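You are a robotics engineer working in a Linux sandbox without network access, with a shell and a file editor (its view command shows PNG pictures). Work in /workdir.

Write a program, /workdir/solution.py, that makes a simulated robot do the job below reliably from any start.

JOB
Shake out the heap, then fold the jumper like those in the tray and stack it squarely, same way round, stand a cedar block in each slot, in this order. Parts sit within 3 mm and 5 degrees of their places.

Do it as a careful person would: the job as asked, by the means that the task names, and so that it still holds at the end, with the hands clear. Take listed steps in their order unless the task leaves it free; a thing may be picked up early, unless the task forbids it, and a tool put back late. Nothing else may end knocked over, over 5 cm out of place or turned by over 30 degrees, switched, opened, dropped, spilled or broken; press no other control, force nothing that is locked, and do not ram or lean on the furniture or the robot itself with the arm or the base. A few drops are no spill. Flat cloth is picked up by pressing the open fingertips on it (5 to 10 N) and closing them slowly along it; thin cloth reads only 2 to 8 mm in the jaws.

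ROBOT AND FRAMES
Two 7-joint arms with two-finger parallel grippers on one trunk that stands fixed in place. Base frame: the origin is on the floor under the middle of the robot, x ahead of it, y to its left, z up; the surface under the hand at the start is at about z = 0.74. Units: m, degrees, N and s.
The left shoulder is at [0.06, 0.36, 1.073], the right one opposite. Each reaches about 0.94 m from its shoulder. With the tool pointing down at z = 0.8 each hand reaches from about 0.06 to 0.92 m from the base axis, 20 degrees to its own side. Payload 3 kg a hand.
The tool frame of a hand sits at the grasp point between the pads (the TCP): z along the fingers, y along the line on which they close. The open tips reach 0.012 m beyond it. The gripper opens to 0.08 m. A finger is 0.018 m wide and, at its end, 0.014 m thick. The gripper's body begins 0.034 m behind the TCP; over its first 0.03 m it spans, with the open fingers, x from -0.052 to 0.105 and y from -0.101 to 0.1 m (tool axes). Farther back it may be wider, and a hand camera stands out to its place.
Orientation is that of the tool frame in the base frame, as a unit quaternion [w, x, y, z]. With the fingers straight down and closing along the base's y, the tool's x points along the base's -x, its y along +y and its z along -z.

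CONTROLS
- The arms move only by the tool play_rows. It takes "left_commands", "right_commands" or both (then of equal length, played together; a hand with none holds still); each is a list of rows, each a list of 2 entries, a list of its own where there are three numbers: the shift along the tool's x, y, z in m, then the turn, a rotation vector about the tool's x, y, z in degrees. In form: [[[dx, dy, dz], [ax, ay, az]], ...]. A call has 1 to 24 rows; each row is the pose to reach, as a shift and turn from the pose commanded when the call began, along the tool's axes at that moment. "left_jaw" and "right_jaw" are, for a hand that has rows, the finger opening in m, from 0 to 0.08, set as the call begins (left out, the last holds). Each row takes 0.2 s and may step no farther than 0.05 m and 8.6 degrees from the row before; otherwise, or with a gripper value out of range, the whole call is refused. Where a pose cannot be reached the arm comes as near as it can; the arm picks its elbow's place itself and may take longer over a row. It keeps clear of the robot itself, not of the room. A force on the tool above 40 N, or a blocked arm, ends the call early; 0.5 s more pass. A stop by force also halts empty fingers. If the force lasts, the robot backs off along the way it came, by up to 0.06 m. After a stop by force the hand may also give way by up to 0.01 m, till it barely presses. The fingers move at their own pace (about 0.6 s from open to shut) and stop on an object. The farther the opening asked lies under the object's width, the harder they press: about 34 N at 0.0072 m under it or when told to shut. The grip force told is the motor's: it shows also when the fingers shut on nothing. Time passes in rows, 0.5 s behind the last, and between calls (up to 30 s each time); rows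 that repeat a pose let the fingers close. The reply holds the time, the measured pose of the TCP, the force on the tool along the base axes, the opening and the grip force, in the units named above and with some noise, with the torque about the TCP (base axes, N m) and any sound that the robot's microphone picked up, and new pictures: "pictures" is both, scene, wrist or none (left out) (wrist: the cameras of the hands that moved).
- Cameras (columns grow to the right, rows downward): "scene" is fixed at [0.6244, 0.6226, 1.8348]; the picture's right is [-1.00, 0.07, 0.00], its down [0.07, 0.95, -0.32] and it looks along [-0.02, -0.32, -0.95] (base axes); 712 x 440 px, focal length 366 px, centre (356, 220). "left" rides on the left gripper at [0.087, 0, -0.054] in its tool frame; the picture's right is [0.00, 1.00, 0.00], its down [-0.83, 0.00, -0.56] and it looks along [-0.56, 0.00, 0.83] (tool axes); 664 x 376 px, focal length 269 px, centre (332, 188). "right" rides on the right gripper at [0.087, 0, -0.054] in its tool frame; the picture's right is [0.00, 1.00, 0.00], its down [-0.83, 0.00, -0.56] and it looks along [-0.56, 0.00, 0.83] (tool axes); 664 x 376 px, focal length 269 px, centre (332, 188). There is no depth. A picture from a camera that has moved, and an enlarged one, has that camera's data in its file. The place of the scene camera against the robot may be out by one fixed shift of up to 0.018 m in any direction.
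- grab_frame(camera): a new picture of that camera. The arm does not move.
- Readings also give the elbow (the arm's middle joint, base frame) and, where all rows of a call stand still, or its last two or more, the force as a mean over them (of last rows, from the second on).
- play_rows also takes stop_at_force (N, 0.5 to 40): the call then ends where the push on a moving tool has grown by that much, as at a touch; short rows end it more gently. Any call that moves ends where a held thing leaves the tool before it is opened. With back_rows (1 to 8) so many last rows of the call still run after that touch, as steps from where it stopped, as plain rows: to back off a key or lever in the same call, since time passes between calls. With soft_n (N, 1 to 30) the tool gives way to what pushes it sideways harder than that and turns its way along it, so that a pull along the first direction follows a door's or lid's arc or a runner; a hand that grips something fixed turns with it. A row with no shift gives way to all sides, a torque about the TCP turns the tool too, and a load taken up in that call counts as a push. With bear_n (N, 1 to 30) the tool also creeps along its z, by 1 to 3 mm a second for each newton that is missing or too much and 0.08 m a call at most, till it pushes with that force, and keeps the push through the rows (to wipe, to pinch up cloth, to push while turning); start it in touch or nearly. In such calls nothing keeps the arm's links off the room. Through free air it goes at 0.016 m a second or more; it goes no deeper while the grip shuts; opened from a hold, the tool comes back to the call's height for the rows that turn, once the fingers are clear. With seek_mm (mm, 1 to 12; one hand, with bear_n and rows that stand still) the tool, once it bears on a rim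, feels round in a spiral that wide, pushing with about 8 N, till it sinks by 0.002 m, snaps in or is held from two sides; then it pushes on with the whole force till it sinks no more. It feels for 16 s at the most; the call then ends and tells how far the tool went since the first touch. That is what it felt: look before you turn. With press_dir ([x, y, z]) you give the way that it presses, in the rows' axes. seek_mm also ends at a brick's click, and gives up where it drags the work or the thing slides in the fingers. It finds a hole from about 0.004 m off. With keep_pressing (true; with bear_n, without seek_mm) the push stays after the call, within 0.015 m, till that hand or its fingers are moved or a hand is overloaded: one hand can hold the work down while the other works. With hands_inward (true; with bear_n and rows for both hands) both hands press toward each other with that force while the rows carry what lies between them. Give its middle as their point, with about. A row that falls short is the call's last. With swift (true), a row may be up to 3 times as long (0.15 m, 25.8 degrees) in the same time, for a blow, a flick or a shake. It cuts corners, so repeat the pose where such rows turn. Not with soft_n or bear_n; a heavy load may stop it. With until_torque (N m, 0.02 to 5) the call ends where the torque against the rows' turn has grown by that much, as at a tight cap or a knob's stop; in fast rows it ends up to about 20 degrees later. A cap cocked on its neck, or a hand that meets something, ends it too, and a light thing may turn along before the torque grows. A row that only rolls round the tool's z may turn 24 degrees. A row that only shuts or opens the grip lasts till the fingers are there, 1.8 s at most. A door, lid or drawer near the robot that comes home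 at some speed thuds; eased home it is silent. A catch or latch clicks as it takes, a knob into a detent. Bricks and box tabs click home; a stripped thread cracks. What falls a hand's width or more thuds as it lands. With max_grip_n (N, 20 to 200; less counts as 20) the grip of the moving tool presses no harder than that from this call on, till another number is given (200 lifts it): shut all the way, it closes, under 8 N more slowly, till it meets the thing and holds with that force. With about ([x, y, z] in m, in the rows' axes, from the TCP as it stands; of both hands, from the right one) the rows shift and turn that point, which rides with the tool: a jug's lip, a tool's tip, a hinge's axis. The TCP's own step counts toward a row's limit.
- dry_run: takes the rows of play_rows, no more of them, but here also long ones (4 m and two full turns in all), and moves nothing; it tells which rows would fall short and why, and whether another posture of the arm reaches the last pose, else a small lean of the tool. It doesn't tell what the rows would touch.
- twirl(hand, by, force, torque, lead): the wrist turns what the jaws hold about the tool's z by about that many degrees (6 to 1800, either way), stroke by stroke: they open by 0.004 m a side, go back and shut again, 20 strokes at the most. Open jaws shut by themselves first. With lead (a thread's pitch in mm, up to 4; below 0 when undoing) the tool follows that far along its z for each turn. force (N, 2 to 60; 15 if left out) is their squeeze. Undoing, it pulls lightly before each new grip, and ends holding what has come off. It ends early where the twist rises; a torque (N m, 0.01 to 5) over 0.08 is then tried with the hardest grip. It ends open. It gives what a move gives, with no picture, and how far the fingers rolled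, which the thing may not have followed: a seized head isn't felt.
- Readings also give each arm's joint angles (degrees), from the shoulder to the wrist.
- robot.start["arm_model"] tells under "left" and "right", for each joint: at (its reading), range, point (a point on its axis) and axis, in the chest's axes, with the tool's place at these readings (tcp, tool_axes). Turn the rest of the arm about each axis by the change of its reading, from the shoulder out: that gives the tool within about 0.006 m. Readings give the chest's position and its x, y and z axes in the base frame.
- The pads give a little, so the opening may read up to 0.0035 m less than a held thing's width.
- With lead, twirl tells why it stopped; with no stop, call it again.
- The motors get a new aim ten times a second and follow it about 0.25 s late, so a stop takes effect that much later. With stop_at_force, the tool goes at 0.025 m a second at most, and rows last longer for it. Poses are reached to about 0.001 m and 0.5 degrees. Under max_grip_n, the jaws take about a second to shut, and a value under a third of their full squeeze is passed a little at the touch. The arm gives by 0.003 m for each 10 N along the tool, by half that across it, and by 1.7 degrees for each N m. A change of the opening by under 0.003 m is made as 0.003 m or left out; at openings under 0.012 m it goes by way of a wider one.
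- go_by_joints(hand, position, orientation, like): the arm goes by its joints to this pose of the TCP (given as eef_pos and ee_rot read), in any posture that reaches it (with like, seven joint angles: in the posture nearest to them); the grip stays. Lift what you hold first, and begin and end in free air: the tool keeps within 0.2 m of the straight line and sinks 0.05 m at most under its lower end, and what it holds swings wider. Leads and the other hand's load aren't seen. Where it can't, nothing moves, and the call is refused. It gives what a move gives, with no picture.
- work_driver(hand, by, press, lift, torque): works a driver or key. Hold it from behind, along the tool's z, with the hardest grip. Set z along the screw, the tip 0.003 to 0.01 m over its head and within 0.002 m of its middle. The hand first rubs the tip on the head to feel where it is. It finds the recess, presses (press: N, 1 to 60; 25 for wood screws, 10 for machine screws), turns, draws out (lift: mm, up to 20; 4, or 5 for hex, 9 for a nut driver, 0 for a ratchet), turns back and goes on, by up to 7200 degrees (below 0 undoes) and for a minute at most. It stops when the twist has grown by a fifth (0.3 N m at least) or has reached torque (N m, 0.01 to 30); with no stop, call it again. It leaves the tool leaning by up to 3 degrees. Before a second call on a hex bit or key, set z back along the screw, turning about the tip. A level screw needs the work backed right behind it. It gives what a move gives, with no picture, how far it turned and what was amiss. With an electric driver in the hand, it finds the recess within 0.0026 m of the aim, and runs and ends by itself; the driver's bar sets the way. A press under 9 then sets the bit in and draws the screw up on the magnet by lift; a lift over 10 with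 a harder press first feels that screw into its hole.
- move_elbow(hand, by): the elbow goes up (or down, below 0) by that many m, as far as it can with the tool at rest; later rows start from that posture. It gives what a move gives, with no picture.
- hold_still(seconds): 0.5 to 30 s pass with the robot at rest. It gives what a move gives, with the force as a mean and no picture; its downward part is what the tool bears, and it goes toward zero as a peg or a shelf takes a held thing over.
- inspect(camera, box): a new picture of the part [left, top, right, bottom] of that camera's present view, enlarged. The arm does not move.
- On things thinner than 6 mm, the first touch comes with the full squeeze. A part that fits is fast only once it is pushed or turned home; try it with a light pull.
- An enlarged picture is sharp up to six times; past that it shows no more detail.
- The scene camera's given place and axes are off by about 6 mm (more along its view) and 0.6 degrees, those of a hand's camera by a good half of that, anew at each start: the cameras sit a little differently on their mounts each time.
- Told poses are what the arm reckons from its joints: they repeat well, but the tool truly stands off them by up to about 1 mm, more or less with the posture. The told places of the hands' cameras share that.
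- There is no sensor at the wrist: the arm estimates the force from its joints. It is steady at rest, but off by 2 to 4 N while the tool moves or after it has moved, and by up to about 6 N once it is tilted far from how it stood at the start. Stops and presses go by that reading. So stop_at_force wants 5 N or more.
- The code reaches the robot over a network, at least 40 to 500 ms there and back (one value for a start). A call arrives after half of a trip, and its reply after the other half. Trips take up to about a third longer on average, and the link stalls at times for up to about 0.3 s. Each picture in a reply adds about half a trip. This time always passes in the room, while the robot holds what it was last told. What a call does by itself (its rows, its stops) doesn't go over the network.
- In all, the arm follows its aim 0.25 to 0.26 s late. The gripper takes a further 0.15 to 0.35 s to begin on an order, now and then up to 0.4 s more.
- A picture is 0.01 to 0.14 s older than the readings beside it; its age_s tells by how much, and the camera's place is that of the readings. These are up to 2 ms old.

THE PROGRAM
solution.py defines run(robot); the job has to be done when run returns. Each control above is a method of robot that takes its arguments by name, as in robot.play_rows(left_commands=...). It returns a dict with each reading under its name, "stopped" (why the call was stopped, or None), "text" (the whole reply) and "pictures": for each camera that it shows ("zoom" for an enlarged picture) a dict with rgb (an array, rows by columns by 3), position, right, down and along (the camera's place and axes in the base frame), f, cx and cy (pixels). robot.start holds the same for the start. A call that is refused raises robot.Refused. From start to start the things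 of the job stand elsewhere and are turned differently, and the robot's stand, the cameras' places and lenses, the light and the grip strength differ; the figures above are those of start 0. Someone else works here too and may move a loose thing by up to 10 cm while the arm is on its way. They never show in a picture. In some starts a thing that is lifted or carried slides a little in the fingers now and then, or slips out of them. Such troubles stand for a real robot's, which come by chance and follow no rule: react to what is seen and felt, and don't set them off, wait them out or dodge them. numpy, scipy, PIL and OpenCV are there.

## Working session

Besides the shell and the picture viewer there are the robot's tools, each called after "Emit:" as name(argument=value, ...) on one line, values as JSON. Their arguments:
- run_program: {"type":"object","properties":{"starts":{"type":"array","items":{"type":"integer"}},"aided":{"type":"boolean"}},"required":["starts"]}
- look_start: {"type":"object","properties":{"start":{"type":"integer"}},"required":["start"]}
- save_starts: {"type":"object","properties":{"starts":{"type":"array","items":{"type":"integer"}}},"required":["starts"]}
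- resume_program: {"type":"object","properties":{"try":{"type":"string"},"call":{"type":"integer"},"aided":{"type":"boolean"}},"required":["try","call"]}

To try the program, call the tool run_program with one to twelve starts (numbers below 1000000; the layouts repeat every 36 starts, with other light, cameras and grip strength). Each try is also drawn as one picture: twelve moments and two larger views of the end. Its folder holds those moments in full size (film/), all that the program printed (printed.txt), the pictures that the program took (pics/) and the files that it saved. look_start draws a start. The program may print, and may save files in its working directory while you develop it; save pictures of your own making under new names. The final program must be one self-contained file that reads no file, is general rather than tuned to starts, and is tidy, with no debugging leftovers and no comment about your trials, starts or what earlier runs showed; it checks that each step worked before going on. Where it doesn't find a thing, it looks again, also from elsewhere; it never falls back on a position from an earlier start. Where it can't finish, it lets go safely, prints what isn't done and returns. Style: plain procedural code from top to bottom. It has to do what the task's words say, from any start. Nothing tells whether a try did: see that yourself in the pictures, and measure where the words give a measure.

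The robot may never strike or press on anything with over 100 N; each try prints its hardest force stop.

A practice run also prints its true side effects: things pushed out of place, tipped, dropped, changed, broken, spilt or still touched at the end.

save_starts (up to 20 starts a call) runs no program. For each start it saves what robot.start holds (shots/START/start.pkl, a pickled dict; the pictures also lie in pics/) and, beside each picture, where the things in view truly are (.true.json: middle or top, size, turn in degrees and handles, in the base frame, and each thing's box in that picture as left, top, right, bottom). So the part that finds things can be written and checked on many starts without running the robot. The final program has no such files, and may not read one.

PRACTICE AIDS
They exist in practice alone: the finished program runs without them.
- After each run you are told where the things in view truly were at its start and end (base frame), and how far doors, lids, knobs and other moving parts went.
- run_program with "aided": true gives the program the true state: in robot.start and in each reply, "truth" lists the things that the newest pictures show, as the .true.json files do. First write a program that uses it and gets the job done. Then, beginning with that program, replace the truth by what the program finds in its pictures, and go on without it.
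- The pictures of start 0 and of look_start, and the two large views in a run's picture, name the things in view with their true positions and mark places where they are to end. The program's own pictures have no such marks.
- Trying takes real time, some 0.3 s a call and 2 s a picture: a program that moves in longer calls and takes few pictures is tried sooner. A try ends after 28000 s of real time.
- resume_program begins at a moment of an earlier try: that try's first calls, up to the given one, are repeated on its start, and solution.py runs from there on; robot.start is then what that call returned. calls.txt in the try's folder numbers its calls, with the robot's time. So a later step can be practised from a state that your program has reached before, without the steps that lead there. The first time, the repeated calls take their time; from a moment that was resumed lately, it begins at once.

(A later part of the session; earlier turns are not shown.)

```bash
cd /workdir && cat src/clothvision.py src/main.py src/tray.py src/survey.py dev/exp_common.py dev/exp12.py
```

```text
# ---------------------------------------------------------------- seeing the jumper
# The jumper's own x runs from its collar to its hem. A map is a grid of points and a mask.

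LENGTH = 0.353
SHOULDER_LINE = np.linspace((0.008, 0.06), (0.04, 0.135), 12)
FLANK_LINE = np.linspace((0.185, 0.147), (0.25, 0.143), 12)


def cloth_map(picture, centre, half=(0.3, 0.5)):
    """The largest blue patch on the table, outside the tray."""
    points = grid(centre, half, TABLE + 0.004, CELL)
    blue = (sample(picture, is_blue(picture), points) > 0.5) & (points[..., 0] < STATE["home"][0] + 0.58)
    for height in (0.0, 0.08):
        on_ray = points + (picture["position"] - points) * height / (picture["position"][2] - TABLE)
        blue &= (abs(own(STATE["tray"], on_ray)) > TRAY_HALF + 0.01).any(-1)
    labels = ndimage.label(ndimage.binary_closing(ndimage.binary_opening(blue), iterations=2))[0]
    sizes = np.bincount(labels.ravel(), minlength=2)[1:]
    if sizes.max() * CELL ** 2 < 0.006:
        raise Trouble("the jumper is not to be seen")
    return points[..., :2], labels == np.argmax(sizes) + 1


def covered(cloth):
    return cloth[0][cloth[1]]


def cloth_tip(cloth, way):
    """The narrow end that sticks out most this way: a point just inside it, and where it points."""
    points, mask = cloth
    inside = ndimage.distance_transform_edt(mask) * CELL
    radius = min(0.03, 0.8 * inside.max())
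    reached = ndimage.distance_transform_edt(inside < radius) * CELL <= radius
    depth = np.zeros(mask.shape)
    for k in range(200):
        depth += CELL * (mask & ~reached)
        shape = cv2.getStructuringElement((cv2.MORPH_CROSS, cv2.MORPH_RECT)[k % 2], (3, 3))
        reached = (cv2.dilate(reached.astype(np.uint8), shape) > 0) & mask
    labels, count = ndimage.label(depth > 0, np.ones((3, 3)))
    ends = []
    for k in range(1, count + 1):
        part, deep = points[labels == k], depth[labels == k]
        end = part[deep > deep.max() - 0.022].mean(0)
        ends.append((end @ way + 3 * min(deep.max(), 0.03), end))
    if not ends:
        raise Trouble("no end of the jumper sticks out")
    end = max(ends, key=lambda scored: scored[0])[1]
    return end, unit(end - points[mask & (np.linalg.norm(points - end, axis=-1) < 0.07)].mean(0))


def hem_corners(cloth):
    """The corners of the edge that lies nearest to the robot, for each hand."""
    points = covered(cloth)
    points = points[abs(points[:, 1] - points[:, 1].mean()) < 0.17]
    points = points[points[:, 0] < points[:, 0].min() + 0.07]
    return {hand: points[np.argmax(SIDE[hand] * points[:, 1] - points[:, 0])] for hand in HANDS}


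def far_fold(cloth, place):
    """The place of the doubled jumper's fold, which is its far edge between the sleeves."""
    points = own(place, covered(cloth))
    vs = np.linspace(-0.08, 0.08, 17)
    us = [np.max(points[abs(points[:, 1] - v) < 0.003, 0], initial=0.0) for v in vs]
    slope, distance = np.polyfit(vs, us, 1)
    return np.r_[placed(place, (distance, 0.0)), place[2] - np.degrees(np.arctan(slope))]


def fit_lines(cloth, place, line, turns):
    """The place at which a line and its mirror image lie on the cloth's edge, and how far each stays off it."""
    points, mask = cloth
    distance = (ndimage.distance_transform_edt(~mask) - ndimage.distance_transform_edt(mask)) * CELL
    shifts = grid((0.0, 0.0), (0.035, 0.035), 0.0, 0.001).reshape(-1, 3)[:, :2]
    fits = []
    for turn in turns:
        lines = placed((0.0, 0.0, turn), np.array([line, line * [1, -1]]))
        cells = (placed(place, lines + shifts[:, None, None]) - points[0, 0]) / CELL
        errors = abs(ndimage.map_coordinates(distance, np.moveaxis(cells, -1, 0), order=1, mode="nearest"))
        costs = (errors ** 2).mean((1, 2)) + shifts ** 2 @ [0.002, 0.002] + (0.0001 * turn) ** 2
        fits.append((costs.min(), placed(place, shifts[np.argmin(costs)]), errors[np.argmin(costs)].mean(-1)))
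    return min(fits, key=lambda fit: fit[0])[1:]


def fit_body(cloth, guess):
    """The place of the flat jumper near a guess, and how far its shoulders and its flanks are off the cloth's edge."""
    collar, shoulders = fit_lines(cloth, guess, SHOULDER_LINE, range(-8, 9, 2))
    waist, flanks = fit_lines(cloth, guess, FLANK_LINE, [0])
    way = placed(np.r_[waist, guess[2]], (FLANK_LINE[:, 0].mean(), 0.0)) - collar
    return np.r_[collar, bearing(way)], shoulders, flanks


def front_seam(picture, collar, z, reach):
    """How clearly the deep seam of the collar's front shows near a place, and how far from that place."""
    shades = sample(picture, log_grey(picture), placed(collar, grid((0.03, 0.0), (0.08, 0.1), z, 0.0005)))
    shades = ndimage.gaussian_filter(shades, 1.0)
    dips = np.minimum(np.roll(shades, 6, 0), np.roll(shades, -6, 0)) - shades
    shifts = grid((0.0, 0.0), (reach, reach), 0.0, 0.001).reshape(-1, 3)[:, :2]
    span = np.linspace(-1, 1, 41)
    found = []
    for depth, tilt, power in product(np.arange(0.011, 0.024, 0.002), np.arange(-3, 4) * 0.0015, (1.6, 2.1)):
        bow = np.c_[0.055 - (depth + tilt * np.sign(span)) * abs(span) ** power, 0.035 * span]
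        rows, columns = np.moveaxis(np.rint((bow + shifts[:, None] + [0.05, 0.1]) / 0.0005).astype(int), -1, 0)
        clear = np.sort(dips[rows, columns], axis=1)[:, 12]
        found.append((clear.max(), shifts[np.argmax(clear)]))
    return max(found, key=lambda bow: bow[0])


def edge_at(cloth, place, side, u):
    """How far the cloth reaches to one side of a place's middle line, at this distance along it."""
    points = own(place, covered(cloth))
    return np.max(side * points[abs(points[:, 0] - u) < 0.008, 1], initial=0.0)


def near_edge(cloth, place, v):
    """Where along a place the cloth begins, at this distance from its middle line."""
    points = own(place, covered(cloth))
    return np.min(points[abs(points[:, 1] - v) < 0.008, 0], initial=points[:, 0].max())


def middle_line(cloth, turn):
    """The place of the near end of the folded cloth's middle line, and the cloth's length."""
    place = np.r_[covered(cloth).mean(0), turn]
    points = own(place, covered(cloth))
    low, high = np.percentile(points[:, 0], [0.2, 99.8])
    near, far = (points[abs(points[:, 0] - low - share * (high - low)) < 0.04].mean(0) for share in (0.25, 0.78))
    way = unit(far - near)
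    return np.r_[placed(place, near + way * (low - near[0])), turn + bearing(way)], high - low


def widths(cloth, place, length):
    """The widths of the folded cloth along its middle line."""
    return np.array([edge_at(cloth, place, 1.0, u) + edge_at(cloth, place, -1.0, u)
                     for u in np.arange(0.045, length - 0.02, 0.015)])
# ---------------------------------------------------------------- the job

def clear_away():
    """Sets down whatever the hands hold, puts the tray in its place and takes the hands away."""
    if holds_block():
        attempt(set_aside)
    put_down()
    if not attempt(return_tray):
        print("Not done: the tray is not back in its place.")
    for hand in HANDS:
        attempt(park, hand)


def run(robot):
    STATE.update(robot=robot, reply=robot.start, yaw=dict.fromkeys(HANDS, 0.0), mount={hand: np.zeros(6) for hand in HANDS})
    STATE["v"] = VAR[which(robot)]  # dev
    try:
        find_tray()
    except Trouble as trouble:
        print("Nothing is done: %s." % trouble)
        return
    STATE["home"] = STATE["tray"]
    choose_bench()
    log("bench", STATE["bench"], STATE.get("v"))  # dev
    left = "folding and stacking the jumper, standing the blocks"
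    try:
        for fault in fold_and_stack():
            print("Not done neatly: the jumper is stacked, but %s." % fault)
        left = "standing the blocks"
        stand_blocks()
    except Trouble as trouble:
        print("Not done: %s; %s." % (left, trouble))
    clear_away()
    log("done")  # dev
# ---------------------------------------------------------------- the tray
# A place is [x, y, turn]. The tray's own x runs toward its slots.

TRAY_TOP = TABLE + 0.03
TRAY_HALF = np.array([0.16, 0.125])
SLOTS = np.array([[0.1357, 0.0535 * (k - 1.5)] for k in range(4)])
PILE_HALF = 0.092
PILE_TOP = TABLE + 0.059


def placed(place, points):
    """Points of a thing's own frame, in the room; a height stays as it is."""
    way = heading(place[2])
    points = np.array(points, float)
    points[..., :2] = place[:2] + points[..., :2] @ np.array([way, across(way)])
    return points


def own(place, points):
    """Points of the room, in a thing's own frame."""
    way = heading(place[2])
    return (np.asarray(points)[..., :2] - place[:2]) @ np.array([way, across(way)]).T


def rectangle_edge(centre, half, z, spacing):
    """Points along a level rectangle, short of its corners, and the outward normal at each."""
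    points, normals = [], []
    for normal in np.array([[1, 0], [0, 1], [-1, 0], [0, -1]]):
        reach = abs(across(normal)) @ half - 0.004
        for along in np.linspace(-reach, reach, int(2 * reach / spacing) + 2):
            points.append(np.r_[centre + normal * half + across(normal) * along, z])
            normals.append(np.r_[normal, 0.0])
    return np.array(points), np.array(normals)


def tray_edges():
    """The edges of the tray's bright top face, with normals that point off it."""
    holes = [rectangle_edge(slot, np.array([0.0116, 0.0176]), TRAY_TOP - 0.002, 0.005) for slot in SLOTS]
    holes.append(rectangle_edge((-0.025, 0.0), np.array([0.127, 0.1168]), TRAY_TOP, 0.012))
    parts = [rectangle_edge((0.0, 0.0), TRAY_HALF, TRAY_TOP, 0.008)] + [(p, -n) for p, n in holes]
    return np.concatenate([p for p, n in parts]), np.concatenate([n for p, n in parts])


def paleness(rgb):
    return cv2.GaussianBlur(np.log(rgb[..., 0].astype(np.float32) + 12.0), (0, 0), 0.6)


def find_edges(picture, image, points, normals, span):
    """Where the image falls most steeply along each normal: the pixel, its normal, the fall."""
    offsets = np.linspace(-span, span, 41)
    lines = points[:, None] + normals[:, None] * offsets[:, None]
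    fall = ndimage.gaussian_filter1d(-np.gradient(sample(picture, image, lines), axis=1), 1.0, axis=1)
    peak = np.argmax(fall, axis=1)
    weight = np.maximum(fall - 0.6 * fall.max(1, keepdims=True), 0) * (abs(np.arange(41) - peak[:, None]) < 6)
    found = points + normals * (weight @ offsets / (weight.sum(1) + 1e-9))[:, None]
    pixels = project(picture, found)
    tangents = project(picture, found + 0.001 * np.cross(normals, [0.0, 0.0, 1.0])) - pixels
    clear = in_view(picture, lines).all(1) & (abs(peak - 20) < 18)
    return pixels, unit(across(tangents.T).T), clear * fall.max(1) * 20 / span


def fit_tray(pictures, place, calibrate=False):
    """The tray's place, the camera's shift on its mount if asked, and how many edge points fit."""
    points, normals = tray_edges()
    images = [paleness(picture["rgb"]) for picture in pictures]
    scale = np.array([0.004] * 3 + [0.007] * 3) * (1.0 if calibrate else 1e-4)
    values = np.r_[place, np.zeros(6)]

    def misfit(values):
        errors = []
        for picture, (pixels, ways, fall) in zip(pictures, edges):
            model = project(corrected(picture, values[3:] * scale), placed(values, points))
            errors.append(((model - pixels) * ways).sum(1)[fall > 80.0])
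        return np.concatenate(errors + [0.5 * values[3:], 1e-3 * (values[:3] - place)])

    for span, tolerance in ((0.012, 3.0), (0.008, 1.5), (0.005, 0.7), (0.004, 0.4)):
        edges = [find_edges(corrected(picture, values[3:] * scale), image, placed(values, points),
                            placed([0, 0, values[2]], normals), span) for picture, image in zip(pictures, images)]
        values = least_squares(misfit, values, loss="cauchy", f_scale=tolerance,
                               x_scale=[0.003] * 2 + [1.0] * 7, max_nfev=12).x
    return values[:3], values[3:] * scale, int((abs(misfit(values)[:-9]) < 1.0).sum())
def blue_patches(picture, centre, half, z):
    """The blue patches at this height, the largest first: their points and the share of table around."""
    points = grid(centre, half, z, CELL)
    labels, count = ndimage.label(ndimage.binary_opening(sample(picture, is_blue(picture), points) > 0.5))
    green = sample(picture, is_green(picture), points)
    sizes = np.bincount(labels.ravel())[1:] * CELL ** 2
    patches = []
    for k in np.argsort(-sizes)[:(sizes > 0.003).sum()]:
        gap = ndimage.distance_transform_edt(labels != k + 1) * CELL
        patches.append((points[labels == k + 1][:, :2], green[(gap > 0.008) & (gap < 0.018)].mean()))
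    return patches


def box_around(points, turn=0.0):
    """The place and the size of the smallest rectangle round the points, turned near the given turn."""
    angle = cv2.minAreaRect((1000 * points).astype(np.float32))[2]
    place = np.array([0.0, 0.0, turn + wrap(angle - turn, 90.0)])
    low, high = np.percentile(own(place, points), [0.2, 99.8], axis=0)
    return np.r_[placed(place, (low + high) / 2), place[2]], high - low + CELL


def pile_in(picture, centre, half):
    """The place of a blue square that lies on wood, or None."""
    for points, green in blue_patches(picture, centre, half, PILE_TOP - 0.008):
        place, size = box_around(points)
        if green < 0.4 and (abs(size - 0.2) < 0.05).all() and len(points) * CELL ** 2 > 0.7 * size.prod():
            return place
    return None


def find_tray():
    """Finds the tray by its pile, and by the tray's edges how the right camera sits on its mount."""
    for spot in ((0.45, -0.36), (0.45, -0.05), (0.45, -0.65), (0.55, 0.2)):
        pile = pile_in(look("right", spot, 0.55), spot, (0.3, 0.5))
        if pile is None:
            continue
        pictures = [look("right", pile[:2] + [0.02, 0.0], 0.45)]
        pile = pile_in(pictures[0], pile, (0.25, 0.25))
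        if pile is None:
            continue
        tray, _, support = fit_tray(pictures, np.r_[placed(pile, (0.025, 0.0)), pile[2]])
        if support > 60:
            pictures += [look("right", placed(tray, (0.135, 0.0)), 0.22, yaw) for yaw in (-70.0, 90.0)]
            STATE["tray"], STATE["mount"]["right"], _ = fit_tray(pictures, tray, calibrate=True)
            bar = placed(tray, [[x, y, TRAY_TOP] for x in (0.112, 0.154) for y in np.linspace(-0.1, 0.1, 20)])
            STATE["wood"] = np.median([sample(picture, redness(picture), bar) for picture in pictures])
            log("tray", tray, support, STATE["tray"], STATE["mount"]["right"], _)  # dev
            return
    raise Trouble("the tray is not to be seen")


def check_tray():
    """Looks at the tray again; gives the picture and the place of the pile in it."""
    for height in (0.42, 0.55):
        picture = look("right", STATE["tray"][:2], height)
        pile = pile_in(picture, STATE["tray"], (0.3, 0.3))
        guesses = [STATE["tray"]] + ([] if pile is None else [np.r_[placed(pile, (0.025, 0.0)), pile[2]]])
        tray, _, support = max((fit_tray([picture], guess) for guess in guesses), key=lambda fit: fit[2])
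        log("check tray", tray, support, pile)  # dev
        if support > 60:
            STATE["tray"] = tray
            return picture, pile
    raise Trouble("the tray is no longer to be seen")


def slide_tray(goal):
    """Slides the tray sideways to a place, with the open fingers against its wall."""
    for _ in range(4):
        tray = STATE["tray"]
        shift = goal[:2] - tray[:2]
        if abs(own(tray, goal[:2])[1]) < 0.012 and abs(wrap(goal[2] - tray[2])) < 6:
            return
        side = -np.sign(own(tray, goal[:2])[1])
        start, end = (make_pose(placed(place, (0.0, side * (TRAY_HALF[1] + gap))), TABLE + 0.022, place[2] + 90 * side,
                                heading(place[2] - 90 * side) * 25) for place, gap in ((tray, 0.03), (goal, 0.012)))
        end[0] = start[0] + np.clip(end[0] - start[0], -0.2 * abs(shift[1]), 0.2 * abs(shift[1]))
        travel("right", at_height(start, 0.95))
        move({"right": at_height(start, TABLE + 0.06)}, jaw={"right": 0.08})
        if not move({"right": start}, stop_at_force=10)["stopped"]:
            move({"right": end}, step=0.012, hold=1)
            STATE["tray"] = np.r_[end[:2] - placed([0, 0, goal[2]], (0.0, side * (TRAY_HALF[1] + 0.012))), goal[2]]
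        back = shifted(pose_of("right"), dy=0.02 * side)
        move({"right": [back, at_height(back, 0.95)]})
        check_tray()
    raise Trouble("the tray does not slide to its place")
import time, json, pickle
STARTS=__STARTS__
def fmt(x):
    if isinstance(x,np.ndarray): return str(np.round(x,4).tolist())
    if isinstance(x,(float,np.floating)): return '%.4f'%x
    if isinstance(x,dict): return '{'+', '.join('%s: %s'%(k,fmt(v)) for k,v in x.items())+'}'
    if isinstance(x,(list,tuple)): return '['+', '.join(fmt(v) for v in x)+']'
    return str(x)
def log(*a):
    with open('log.txt','a') as f: f.write('%6.1f %s\n'%(STATE['reply']['t'],' '.join(fmt(x) for x in a)))
def which(robot):
    p=np.array(robot.start['left_eef_pos']+robot.start['right_eef_pos'])
    return min(STARTS,key=lambda s:np.abs(np.array(STARTS[s])-p).sum())
def thing(name,r=None): return [t for t in (r or STATE['reply']).get('truth',[]) if t['name']==name]
def trace(paths,options):
    r=STATE['reply']; STATE['calls']=STATE.get('calls',0)+1
    short=[l for l in r['text'].split('\n') if 'out of reach' in l or 'sound' in l]
    import sys; f=sys._getframe(2); names=[]
    while f and len(names)<3: names.append(f.f_code.co_name); f=f.f_back
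    with open('trace.txt','a') as o:
        o.write('%3d %6.1f %s n%d %s'%(STATE['calls'],r['t'],'<'.join(names),len(next(iter(paths.values()))),{k:v for k,v in options.items() if 'commands' not in k}))
        for h in paths: o.write(' | %s %s F%s w%.4f q%s'%(h[0],np.round(pose_of(h),3).tolist()[:3]+np.round(pose_of(h)[3:]).astype(int).tolist(),r[h+'_ft_force'],r[h+'_width'],np.round(r[h+'_joint angles']).astype(int).tolist()))
        o.write(' %s %s\n'%('STOP '+r['stopped'][:110] if r['stopped'] else '','SHORT %s'%short if short else ''))
def rep(tag):
    r=STATE['reply']; log(tag,r['stopped'],*[f"{h[0]}:{r[h+'_eef_pos']} F{r[h+'_ft_force']} w{r[h+'_width']}" for h in HANDS])
def snap(pic,tag=None,**more):
    import sys
    f=sys._getframe(1)
    while tag is None:
        if f.f_code.co_name not in ('look','<listcomp>','<dictcomp>'): tag=f.f_code.co_name
        f=f.f_back
    k=STATE['snap']=STATE.get('snap',0)+1
    pickle.dump(dict(more,tag=tag,pic=pic,truth=STATE['reply'].get('truth'),t=STATE['reply']['t'],tray=STATE.get('tray'),poses={h:pose_of(h) for h in HANDS}),open('snap%03d_%s.pkl'%(k,tag),'wb'))
def var(drape,rise,high=0,heap=0,cuff=(0.30,0.02)): return dict(drape=drape,rise=rise,high=high,heap=heap,cuff=cuff,rounds=1,time=340,tries=5)
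VAR={0:var(-20,0.75,1),34:var(-10,0.5,1),21:var(-10,0.75,1),17:var(-30,0.75,1),22:var(-30,0.5,1),2:var(-40,0.75,1),
     20:var(-45,0.5),26:var(-45,0.75),
     18:var(-40,0.75,heap=1),25:var(-40,0.5,heap=1),31:var(-40,0.75,heap=1),33:var(-40,0.75,heap=1)}
_shake=shake_out
def shake_out(spot,again):
    if STATE['v']['heap'] and not again:
        c=covered(find_jumper(spot)).mean(0)
        grip=best_pinch(['left'],c,(1.0,0.0),45)[1]
        come_over({'left':grip}); pinch({'left':grip},0.05,0.05)
        move({'left':[at_height(grip,1.0),make_pose(STATE['bench'],1.3,grip[3]),make_pose(STATE['bench'],0.8,grip[3])]}); let_go(['left'],0.05)
        return _shake(STATE['bench'],True)
    return _shake(spot,again)
def stand_blocks(): pass
```

```bash
cd /workdir && cat src/blockvision.py src/blocks.py dev/dry.py dev/logs.sh; cat tmp/t17.py
```

```text
# ---------------------------------------------------------------- finding the cedar blocks
# A block is its place, the height of its middle, and its size along its own axes.

STANDING = np.array([0.022, 0.034, 0.05])
BLOCK_SIZES = (STANDING, np.array([0.05, 0.034, 0.022]), np.array([0.05, 0.022, 0.034]))
SEATED = np.array([0.022, 0.034, 0.028])        # what shows of a block in its slot
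CUBE = np.array([[x, y, z] for x in (-0.5, 0.5) for y in (-0.5, 0.5) for z in (-0.5, 0.5)])
BOARD = TABLE + 0.008                           # the floor of the board and of the slots


def block_corners(values, size):
    return placed(values, CUBE * (size - 0.0008) + [0.0, 0.0, values[3]])


def with_cedar(picture, without=()):
    """The picture with each pixel's distance outside the cedar, leaving out the boxes with these corners."""
    mask = (redness(picture) > STATE["wood"] + 0.14).astype(np.uint8)
    mask = cv2.morphologyEx(mask, cv2.MORPH_CLOSE, np.ones((3, 3)))
    for corners in without:
        cv2.fillConvexPoly(mask, cv2.convexHull(project(picture, corners).clip(-2000, 2000).astype(np.int32)), 0)
    distance = ndimage.distance_transform_edt(1 - mask) - ndimage.distance_transform_edt(mask)
    return dict(picture, cedar=ndimage.gaussian_filter(distance - 0.5 + mask, 1.0))


def outline(picture, corners):
    """Points of a box's outline, as weights of its corners, and which of them lie in the picture."""
    pixels = project(picture, corners)
    hull = cv2.convexHull(pixels.astype(np.float32), returnPoints=False).ravel()
    weights = []
    for a, b in zip(hull, np.roll(hull, 1)):
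        count = np.clip(int(np.linalg.norm(pixels[a] - pixels[b]) / 4), 1, 20)
        weights += [np.eye(8)[a] * s + np.eye(8)[b] * (1 - s) for s in np.linspace(0, 1, count + 2)[1:-1]]
    seen = project(picture, np.array(weights) @ corners)
    return np.array(weights), ((seen > 2) & (seen < np.array(picture["cedar"].shape[::-1]) - 2)).all(1)


def fit_box(pictures, corners_at, guess, spread):
    """The values that lay a box's outline on the cedar's, and the share of the outline that fits."""
    def errors(steps):
        corners = corners_at(guess + steps * spread)
        return np.concatenate([sample(picture, picture["cedar"], weights[seen] @ corners)
                               for picture, (weights, seen) in zip(pictures, outlines)])

    def misfit(steps):
        error = errors(steps)
        return np.r_[error / np.sqrt(1 + (error / tolerance) ** 2), 1.5 * steps]

    steps = np.zeros(len(guess))
    for tolerance in (6.0, 2.5, 1.2):
        outlines = [outline(picture, corners_at(guess + steps * spread)) for picture in pictures]
        steps = least_squares(misfit, steps, max_nfev=10).x
    return guess + steps * spread, (abs(errors(steps)) < 1.6).sum() / sum(len(seen) for _, seen in outlines)


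def fit_block(pictures, place, z, size):
    values, share = fit_box(pictures, lambda v: block_corners(v, size), np.r_[place, z], [0.005, 0.005, 30.0, 0.002])
    return {"place": values[:3], "z": values[3], "size": size, "share": share}


def blocks_in(pictures, centre, half, least):
    """The blocks in this part of the table whose outlines fit these pictures by at least a share."""
    points = grid(centre, half, TABLE + 0.018, CELL)
    seen = np.array([in_view(picture, points) for picture in pictures])
    red = np.array([sample(picture, picture["cedar"], points) < 0 for picture in pictures])
    left = seen.any(0) & (red | ~seen).all(0) & (points[..., 0] > STATE["home"][0] - 0.17)
    blocks = []
    for _ in range(8):
        depth = ndimage.distance_transform_edt(left) * CELL
        if depth.max() < 0.007:
            break
        spot = points[np.unravel_index(np.argmax(ndimage.gaussian_filter(depth, 3)), depth.shape)][:2]
        floor = TRAY_TOP if (abs(own(STATE["tray"], spot) - [0.131, 0.0]) < [0.035, 0.13]).all() else BOARD - 0.003
        block = max((fit_block(pictures, np.r_[spot, turn], floor + size[2] / 2, size)
                     for size in BLOCK_SIZES for turn in (0.0, 60.0, 120.0)), key=lambda b: b["share"])
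        left &= np.linalg.norm(points[..., :2] - spot, axis=-1) > 0.014
        if block["share"] > least:
            left &= (abs(own(block["place"], points)) > block["size"][:2] / 2 + 0.006).any(-1)
            if all(np.linalg.norm(block["place"][:2] - b["place"][:2]) > 0.018 for b in blocks):
                blocks.append(block)
    return blocks
# ---------------------------------------------------------------- standing the blocks
# A hold is a block's middle in the tool's axes and its pitch between the pads.

CARRY = BOARD + 0.11                    # the TCP with a held block just above standing ones


def holds_block():
    return reading("right", "width") > 0.015 and reading("right", "grip_force") > 10


def slot_place(k):
    return np.r_[placed(STATE["tray"], SLOTS[k]), STATE["tray"][2]]


def free_place():
    """A bare spot beside the tray, turned so that the hand can lie over it."""
    xy = np.array([0.48, max(STATE["tray"][1] + 0.32, -0.1)])
    return np.r_[xy, bearing(xy - SHOULDER["right"][:2]) + 90.0]


def empty_slots():
    """Looks at the slots and tells in which of them no block stands."""
    picture = with_cedar(look("right", placed(STATE["tray"], (0.125, 0.0)), 0.22, STATE["tray"][2] + 150))
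    tray, _, support = fit_tray([picture], STATE["tray"])
    if support < 40:
        check_tray()
        picture = with_cedar(look("right", placed(STATE["tray"], (0.125, 0.0)), 0.22, STATE["tray"][2] + 90))
        tray = fit_tray([picture], STATE["tray"])[0]
    STATE["tray"] = tray
    fits = [fit_block([picture], slot_place(k), TRAY_TOP + SEATED[2] / 2, SEATED) for k in range(4)]
    log("slots", tray, support, [(round(f["share"], 2), np.round(own(slot_place(k), f["place"][:2]), 4), round(f["z"], 4)) for k, f in enumerate(fits)])  # dev
    return [k for k, fit in enumerate(fits) if fit["share"] < 0.4 or abs(wrap(fit["place"][2] - tray[2])) > 12
            or np.linalg.norm(fit["place"][:2] - slot_place(k)[:2]) > 0.006]


def find_blocks(spots, empty):
    """The loose blocks at the first of these spots that has any; blocks that lie askew come last."""
    seated = [block_corners(np.r_[slot_place(k), TRAY_TOP + SEATED[2] / 2], SEATED + 0.006)
              for k in range(4) if k not in empty]
    views = []
    for spot in spots:
        views.append([with_cedar(look("right", spot + [dx, 0.0], 0.33, 90.0), seated) for dx in (-0.09, 0.05)])
        blocks = blocks_in(views[-1], spot, (0.22, 0.15), 0.55)
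        log("blocks", blocks)  # dev
        if blocks:
            return blocks
    for spot, pictures in zip(spots, views):
        blocks = blocks_in(pictures, spot, (0.22, 0.15), 0.3)
        if blocks:
            return blocks
    raise Trouble("no more blocks are to be seen")


def clearance(pose, opening, points):
    """How far these points keep from the open fingers and from the gripper's body."""
    x, y, z = rotation(pose).inv().apply(points - pose[:3]).T
    fingers = np.max([abs(x) - 0.009, abs(abs(y) - opening / 2 - 0.008) - 0.008, z - 0.012], axis=0)
    body = np.max([abs(x - 0.0265) - 0.0785, abs(y) - 0.1, z + 0.034], axis=0)
    return min(fingers.min(), body.min() + 0.002)


def top_face(place, size, z):
    x, y = np.meshgrid(*[np.linspace(-side / 2, side / 2, int(side / 0.005) + 2) for side in size[:2]])
    return placed(place, np.stack([x, y, z + 0 * x], -1).reshape(-1, 3))


def best_grip(blocks, empty, failed):
    """The block that is best taken next, the pose for it, its width between the pads and the jaws' opening."""
    fixed = [top_face(slot_place(k), STANDING, BOARD + 0.05) for k in range(4) if k not in empty]
    fixed += [top_face(STATE["tray"], 2 * TRAY_HALF, TRAY_TOP), top_face(STATE["pile"], np.full(2, 0.2), 0.835)]
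    choices = []
    for block in blocks:
        xy, turn, size = block["place"][:2], block["place"][2], block["size"]
        points = np.concatenate(fixed + [top_face(b["place"], b["size"], b["z"] + b["size"][2] / 2)
                                         for b in blocks if b is not block])
        points = points[np.argsort(np.linalg.norm(points[:, :2] - xy, axis=1))[:1500]]
        lying = 0.0 if size is STANDING else 0.006
        for width, closing, handicap in ((size[1], turn + 90, lying), (size[0], turn, lying + 0.009)):
            for yaw in jaw_yaws("right", xy, heading(closing)):
                for depth, gap in ((0.005, 0.012), (0.005, 0.007), (-0.002, 0.012), (-0.002, 0.007)):
                    pose = within_reach("right", make_pose(xy, block["z"] + size[2] / 2 - depth, yaw))
                    room = min(clearance(pose, width + gap, points), 0.005)
                    score = room - 6 * max(0.002 - room, 0.0) - handicap + 0.3 * depth + 0.6 * gap
                    score -= 5e-6 * abs(yaw - 150) + 2e-4 * np.linalg.norm(pose[4:])
                    score -= sum(0.012 + 0.006 * (abs(old[2] - pose[2]) < 0.004) for old in failed
                                 if np.linalg.norm(old[:2] - xy) < 0.01 and abs(wrap(old[3] - yaw, 180.0)) < 30)
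                    choices.append((score, block, pose, width, width + gap))
    return max(choices, key=lambda choice: choice[0])[1:]


def grip_block(pose, opening):
    """Comes down on a block from just above it, shuts on it and lifts it."""
    move({"right": shifted(pose, dz=0.027)}, jaw={"right": opening}, hold=1)
    if move({"right": pose}, stop_at_force=8)["stopped"]:
        if pose_of("right")[2] > pose[2] + 0.009:
            raise Missed("a finger met something beside the block")
        move({"right": shifted(pose_of("right"), dz=0.002)})
    set_jaws({"right": 0.0}, max_grip_n=35)
    if not holds_block():
        raise Missed("the block is not between the pads")
    move({"right": at_height(pose, max(CARRY, pose[2] + 0.03))}, step=0.03)


def pick_block(block, pose, opening):
    """Checks from close by that the block is still there and picks it up; gives the hold."""
    travel("right", at_height(pose, 0.93))
    move({"right": shifted(pose, dz=0.045)}, hold=1, jaw={"right": 0.06}, pictures="wrist")
    snap(picture_of("right"))  # dev
    seen = fit_block([with_cedar(picture_of("right"))], block["place"], block["z"], block["size"])
    log("pick", block, seen, pose, opening)  # dev
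    if seen["share"] < 0.55 * block["share"] or np.linalg.norm(seen["place"][:2] - block["place"][:2]) > 0.007:
        raise Trouble("the block is no longer where it stood")
    grip_block(shifted(pose, *(seen["place"][:2] - block["place"][:2]) / 2), opening)
    return np.array([0.0, 0.0, pose[2] - block["z"], pose[4:] @ heading(pose[3])])


def held_corners(hold):
    corners = Rotation.from_rotvec([0.0, hold[3], 0.0], degrees=True).apply(CUBE * (STANDING - 0.0008))
    return reading("right", "eef_pos") + tool_turn("right").apply(hold[:3] + corners)


def measure_hold(hold):
    """Where the block sits between the pads now."""
    picture = with_cedar(picture_of("right"))
    snap(picture_of("right"))  # dev
    fits = [fit_box([picture], held_corners, hold + [0.0, 0.0, dz, pitch], np.array([0.003, 0.001, 0.003, 2.0]))
            for dz, pitch in ((0.0, 0.0), (0.006, 0.0), (0.003, 12.0), (0.003, -12.0))]
    hold, share = max(fits, key=lambda fit: round(fit[1], 1))
    log("hold", hold, share, reading("right", "width"))  # dev
    if share < 0.4 or abs(hold[3]) > 16:
        raise Trouble("the block sits askew in the fingers")
    return hold


def upright_pose(place, floor, hold):
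    """The pose at which the held block stands upright at a place."""
    pose = make_pose(place, floor + STANDING[2] / 2, place[2], heading(place[2]) * hold[3])
    pose[:3] -= rotation(pose).apply(hold[:3])
    return pose


def release_block():
    """Opens just enough to be free of the block and rises."""
    set_jaws({"right": min(reading("right", "width") + 0.009, 0.08)})
    move({"right": [shifted(pose_of("right"), dz=0.025), at_height(pose_of("right"), 0.9)]}, step=0.025)


def set_aside():
    """Sets the held block down on the bare table."""
    place = free_place()
    pose = make_pose(place, CARRY + 0.01, place[2])
    beyond = make_pose((max(pose_of("right")[0], STATE["tray"][0] + 0.16), place[1] - 0.1), pose[2], place[2])
    move({"right": [at_height(pose_of("right"), pose[2]), beyond, pose, at_height(pose, 0.81)]})
    move({"right": at_height(pose, TOUCH + 0.002)}, stop_at_force=7)
    release_block()


def stand_up():
    """Takes the block that lies at the free place near one end and tips it onto the other."""
    place = free_place()
    way = heading(place[2])
    pose = make_pose(place[:2] - 0.014 * way, TABLE + 0.016, place[2], 19 * way)
    opening = reading("right", "width") + 0.004
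    move({"right": shifted(pose, dz=0.07)})
    grip_block(pose, opening)
    tipped = make_pose(place, 0.88, place[2], -62 * way)
    move({"right": [tipped, at_height(tipped, 0.805)]})
    move({"right": at_height(tipped, TABLE + 0.037)}, stop_at_force=7)
    set_jaws({"right": 0.06})
    back = shifted(pose_of("right"), *(0.04 * way), 0.025)
    move({"right": [back, at_height(back, 0.9), make_pose(back, 0.93, place[2])]})


def insert_block(k, hold):
    """Puts the held block into a slot, by one picture of both."""
    for _ in range(3):
        hover = upright_pose(slot_place(k) + [0, 0, 180], TRAY_TOP + 0.012, hold)
        move({"right": [at_height(hover, max(CARRY, pose_of("right")[2])), shifted(hover, dz=0.025)]})
        move({"right": hover}, hold=1, stop_at_force=8, pictures="wrist")
        hold = measure_hold(hold)
        tray, _, support = fit_tray([picture_of("right")], STATE["tray"])
        log("hover", tray, support)  # dev
        if support > 30:
            STATE["tray"] = tray
        home = upright_pose(slot_place(k) + [0, 0, 180], BOARD, hold)
        move({"right": [shifted(home, dz=0.028), shifted(home, dz=-0.001)]}, stop_at_force=8)
        if 0.004 < pose_of("right")[2] - home[2] < 0.027 and holds_block():
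            play({"right": [None] * 3}, bear_n=8, seek_mm=3)
            log("seek")  # dev
        log("in", pose_of("right") - home)  # dev
        if pose_of("right")[2] < home[2] + 0.008:
            release_block()
            return
        move({"right": at_height(pose_of("right"), CARRY)})
    raise Trouble("the block does not go into its slot")


def stand_blocks():
    """Stands a cedar block in each slot; one that lies or is hemmed in goes by way of the bare table."""
    travel("right", view_pose("right", STATE["tray"], 0.3, 90.0))
    board = placed(STATE["home"], (0.27, 0.0))
    spots = [board, board + [0.0, 0.2], board - [0.0, 0.2], free_place()[:2], STATE["tray"][:2] + [0.1, 0.0]]
    empty, blocks, first, failed = empty_slots(), [], [], []
    for _ in range(16):
        blocks = blocks or find_blocks(first + spots, empty)
        block, pose, width, opening = best_grip(blocks, empty, failed)
        blocks, first = [other for other in blocks if other is not block], []
        try:
            hold = pick_block(block, pose, opening)
            if block["size"] is STANDING and abs(reading("right", "width") - STANDING[1]) < 0.004:
                insert_block(empty[0], hold)
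            else:
                blocks, first = [], [free_place()[:2]]
                set_aside()
                if block["size"] is not STANDING and width == block["size"][1] and block["share"] > 0.55:
                    stand_up()
                continue
        except Trouble as trouble:
            log("trouble", trouble)  # dev
            blocks = []
            if isinstance(trouble, Missed):
                failed.append(pose)
            if holds_block():
                first = [free_place()[:2]]
                attempt(set_aside)
        empty = empty_slots()
        if not empty:
            return
    raise Trouble("%d slots are still empty" % len(empty))
# dry rehearsal of solution.py with synthetic cloth maps: Python errors, reach, body height
import sys,os,json,re; sys.path.insert(0,'/workdir/dev'); os.chdir('/workdir/tmp')
from fake import *; import cv2
TR=eval(os.popen("cd /workdir; python3 - <<'X'\nimport re\nexec(open('dev/build.py').read().split('final=')[0]); print(TR)\nX").read())
for st in map(int,sys.argv[1:]):
    G={}; exec(open('/workdir/solution.py').read(),G); S=G['STATE']; x0,y0=TR.get(st,(.482,-.36))
    pic=dict(pickle.load(open(f'/workdir/shots/{st}/start.pkl','rb'))['pictures']['left'])
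    rob=Fake(st,pic); G['snap']=lambda *a,**k:None; worst={}
    def names():
        f=sys._getframe(1); N=[]
        while f: N.append(f.f_code.co_name); f=f.f_back
        return N
    def trace(paths,options):
        N=[n for n in names()[1:] if n not in('play','move','travel','trace','attempt','set_jaws','let_go','pinch','carry','come_over','park','see_jumper','<dictcomp>','swing','insist','lay_over')][0]
        for h,P in paths.items():
            for p in list(P)+[G['pose_of'](h)]:
                if p is None: continue
                w=worst.setdefault(N+h[0],[0,0,9,999]); w[:]=[max(w[0],np.linalg.norm(p[4:])),max(w[1],G['overreach'](h,p)),min(w[2],G['body_height'](p)),min(w[3],G['wrist_room'](h,p,p[3]))]
    G['trace']=trace
    def ft(): S['tray']=np.r_[x0,y0,0.]; S['wood']=0
    G['find_tray']=ft; G['check_tray']=lambda:(pic,np.r_[S['tray'][:2]-[0.026,0],0.])
    def sl(goal): S['tray']=goal
    G['slide_tray']=sl; G['front_seam']=lambda *a:(0.0,(0,0)); G['overhang']=lambda w:(G['look']('right',G['placed'](S['pile'],0.102*w),0.36),0.0)[1]
    def cm(picture,centre,half=(0.3,0.5)):
        N=names(); P=G['grid'](centre,half,0.744,0.002)[...,:2]; b=S['bench']; m=np.zeros(P.shape[:2],np.uint8)
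        def poly(Q): cv2.fillPoly(m,[((np.array(Q)-P[0,0])/0.002)[:,::-1].astype(np.int32)],1)
        def sym(Q,o): Q=np.array(Q); poly(np.r_[Q,Q[::-1]*[1,-1]]+o)
        F=b+[-0.135,0]
        if 'take_end' in N or 'find_jumper' in N: c=np.array([x0+0.37,y0+0.74]); poly(c+[[.1,.1],[.1,-.1],[.01,-.1],[.01,-.125],[-.01,-.125],[-.01,-.1],[-.1,-.1],[-.1,.1]])
        elif 'drape' in N: poly([[.48,centre[1]],[.52,centre[1]],[.6,b[1]+.3],[.4,b[1]+.3]])
        elif 'find_hem' in N: sym([[-.21,.128],[-.09,.147],[0.1,.3],[0.13,0.28],[0,.15]],b+[0.0,0])
        elif 'open_out' in N: sym([[0,.045],[.04,.15],[-0.01,.3],[.025,.32],[.155,.149],[.25,.143],[.353,.124]],F+[0.017,0])
        elif 'shake_out' in N: sym([[0,.045],[.045,.15],[.27,.35],[.3,.31],[.155,.149],[.25,.143],[.353,.124]],F+[0.017,0])
        elif 'fold_side' in N:
            S['n']=S.get('n',0)+1
            if S['n']%2: sym([[0,.045],[.03,.09],[.17,.27],[.2,.25],[.15,.09],[.353,.12]],F)
            else: sym([[0,.09],[.353,.09]],F)
        elif 'tuck_in' in N or 'take_shoulders' in N: sym([[0,.09],[.353,.09]],F)
        else: sym([[.175,.09],[.35,.09]],F)
        return P,m>0
    G['cloth_map']=cm
    if 'VAR' in G and st not in G['VAR']: G['VAR'][st]=list(G['VAR'].values())[0]
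    if 'stand_blocks' in G: G['stand_blocks']=lambda:None
    print('==',st,x0,y0); G['run'](rob)
    print('  ',rob.calls,'calls;',' '.join('%s:%d/%d/%d/%d'%(k,w[0],1000*w[1],1000*(w[2]-0.74),w[3]) for k,w in worst.items() if w[0]>22 or w[1]>0.001 or w[2]<0.748 or w[3]<20))
#!/bin/bash
# logs.sh run starts...
r=$1; shift
for s in "$@"; do echo "== $s $(grep -m1 -o '{drape.*\|{.*}' /workdir/runs/${r}_start$s/log.txt | head -1 | cut -c1-110)"; grep -E "missed|trouble|attempt|twisted| flat | stack |round|over$| pack |done" /workdir/runs/${r}_start$s/log.txt | sed 's/\[{name.*//' | cut -c1-150; done
import sys; sys.path.insert(0,'/workdir/dev')
from pick import *
for d in sorted(glob.glob(f'/workdir/runs/{sys.argv[1]}_start*')):
    L=[s for s in snaps(d) if s['tag'] in ('end','stack_faults')]
    for s in L:
        j=J(s); P=[t for t in s['truth'] if t['name']=='folded jumper']
        if not j or not P: continue
        p=max(P,key=lambda t:t['centre'][2]); c=np.array(p['centre'][:2]); a=np.radians((p['yaw']+45)%90-45); R=np.array([[np.cos(a),-np.sin(a)],[np.sin(a),np.cos(a)]])
        f=lambda q:np.rint(1000*np.c_[(np.atleast_2d(q)[:,:2]-c)@R,np.atleast_2d(q)[:,2]-0.799]).astype(int).tolist()
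        print(d[-11:],int(s['t']),'c',f(j['centre'])[0],'top',round(1000*(j['top_z']-0.799)),'corn',f(j['corners']),'neck',f(j['neck']) if 'neck' in j else None,'cuffs',f(j['own_corners'])[:2],'sh',f(j['own_corners'])[2:])
```

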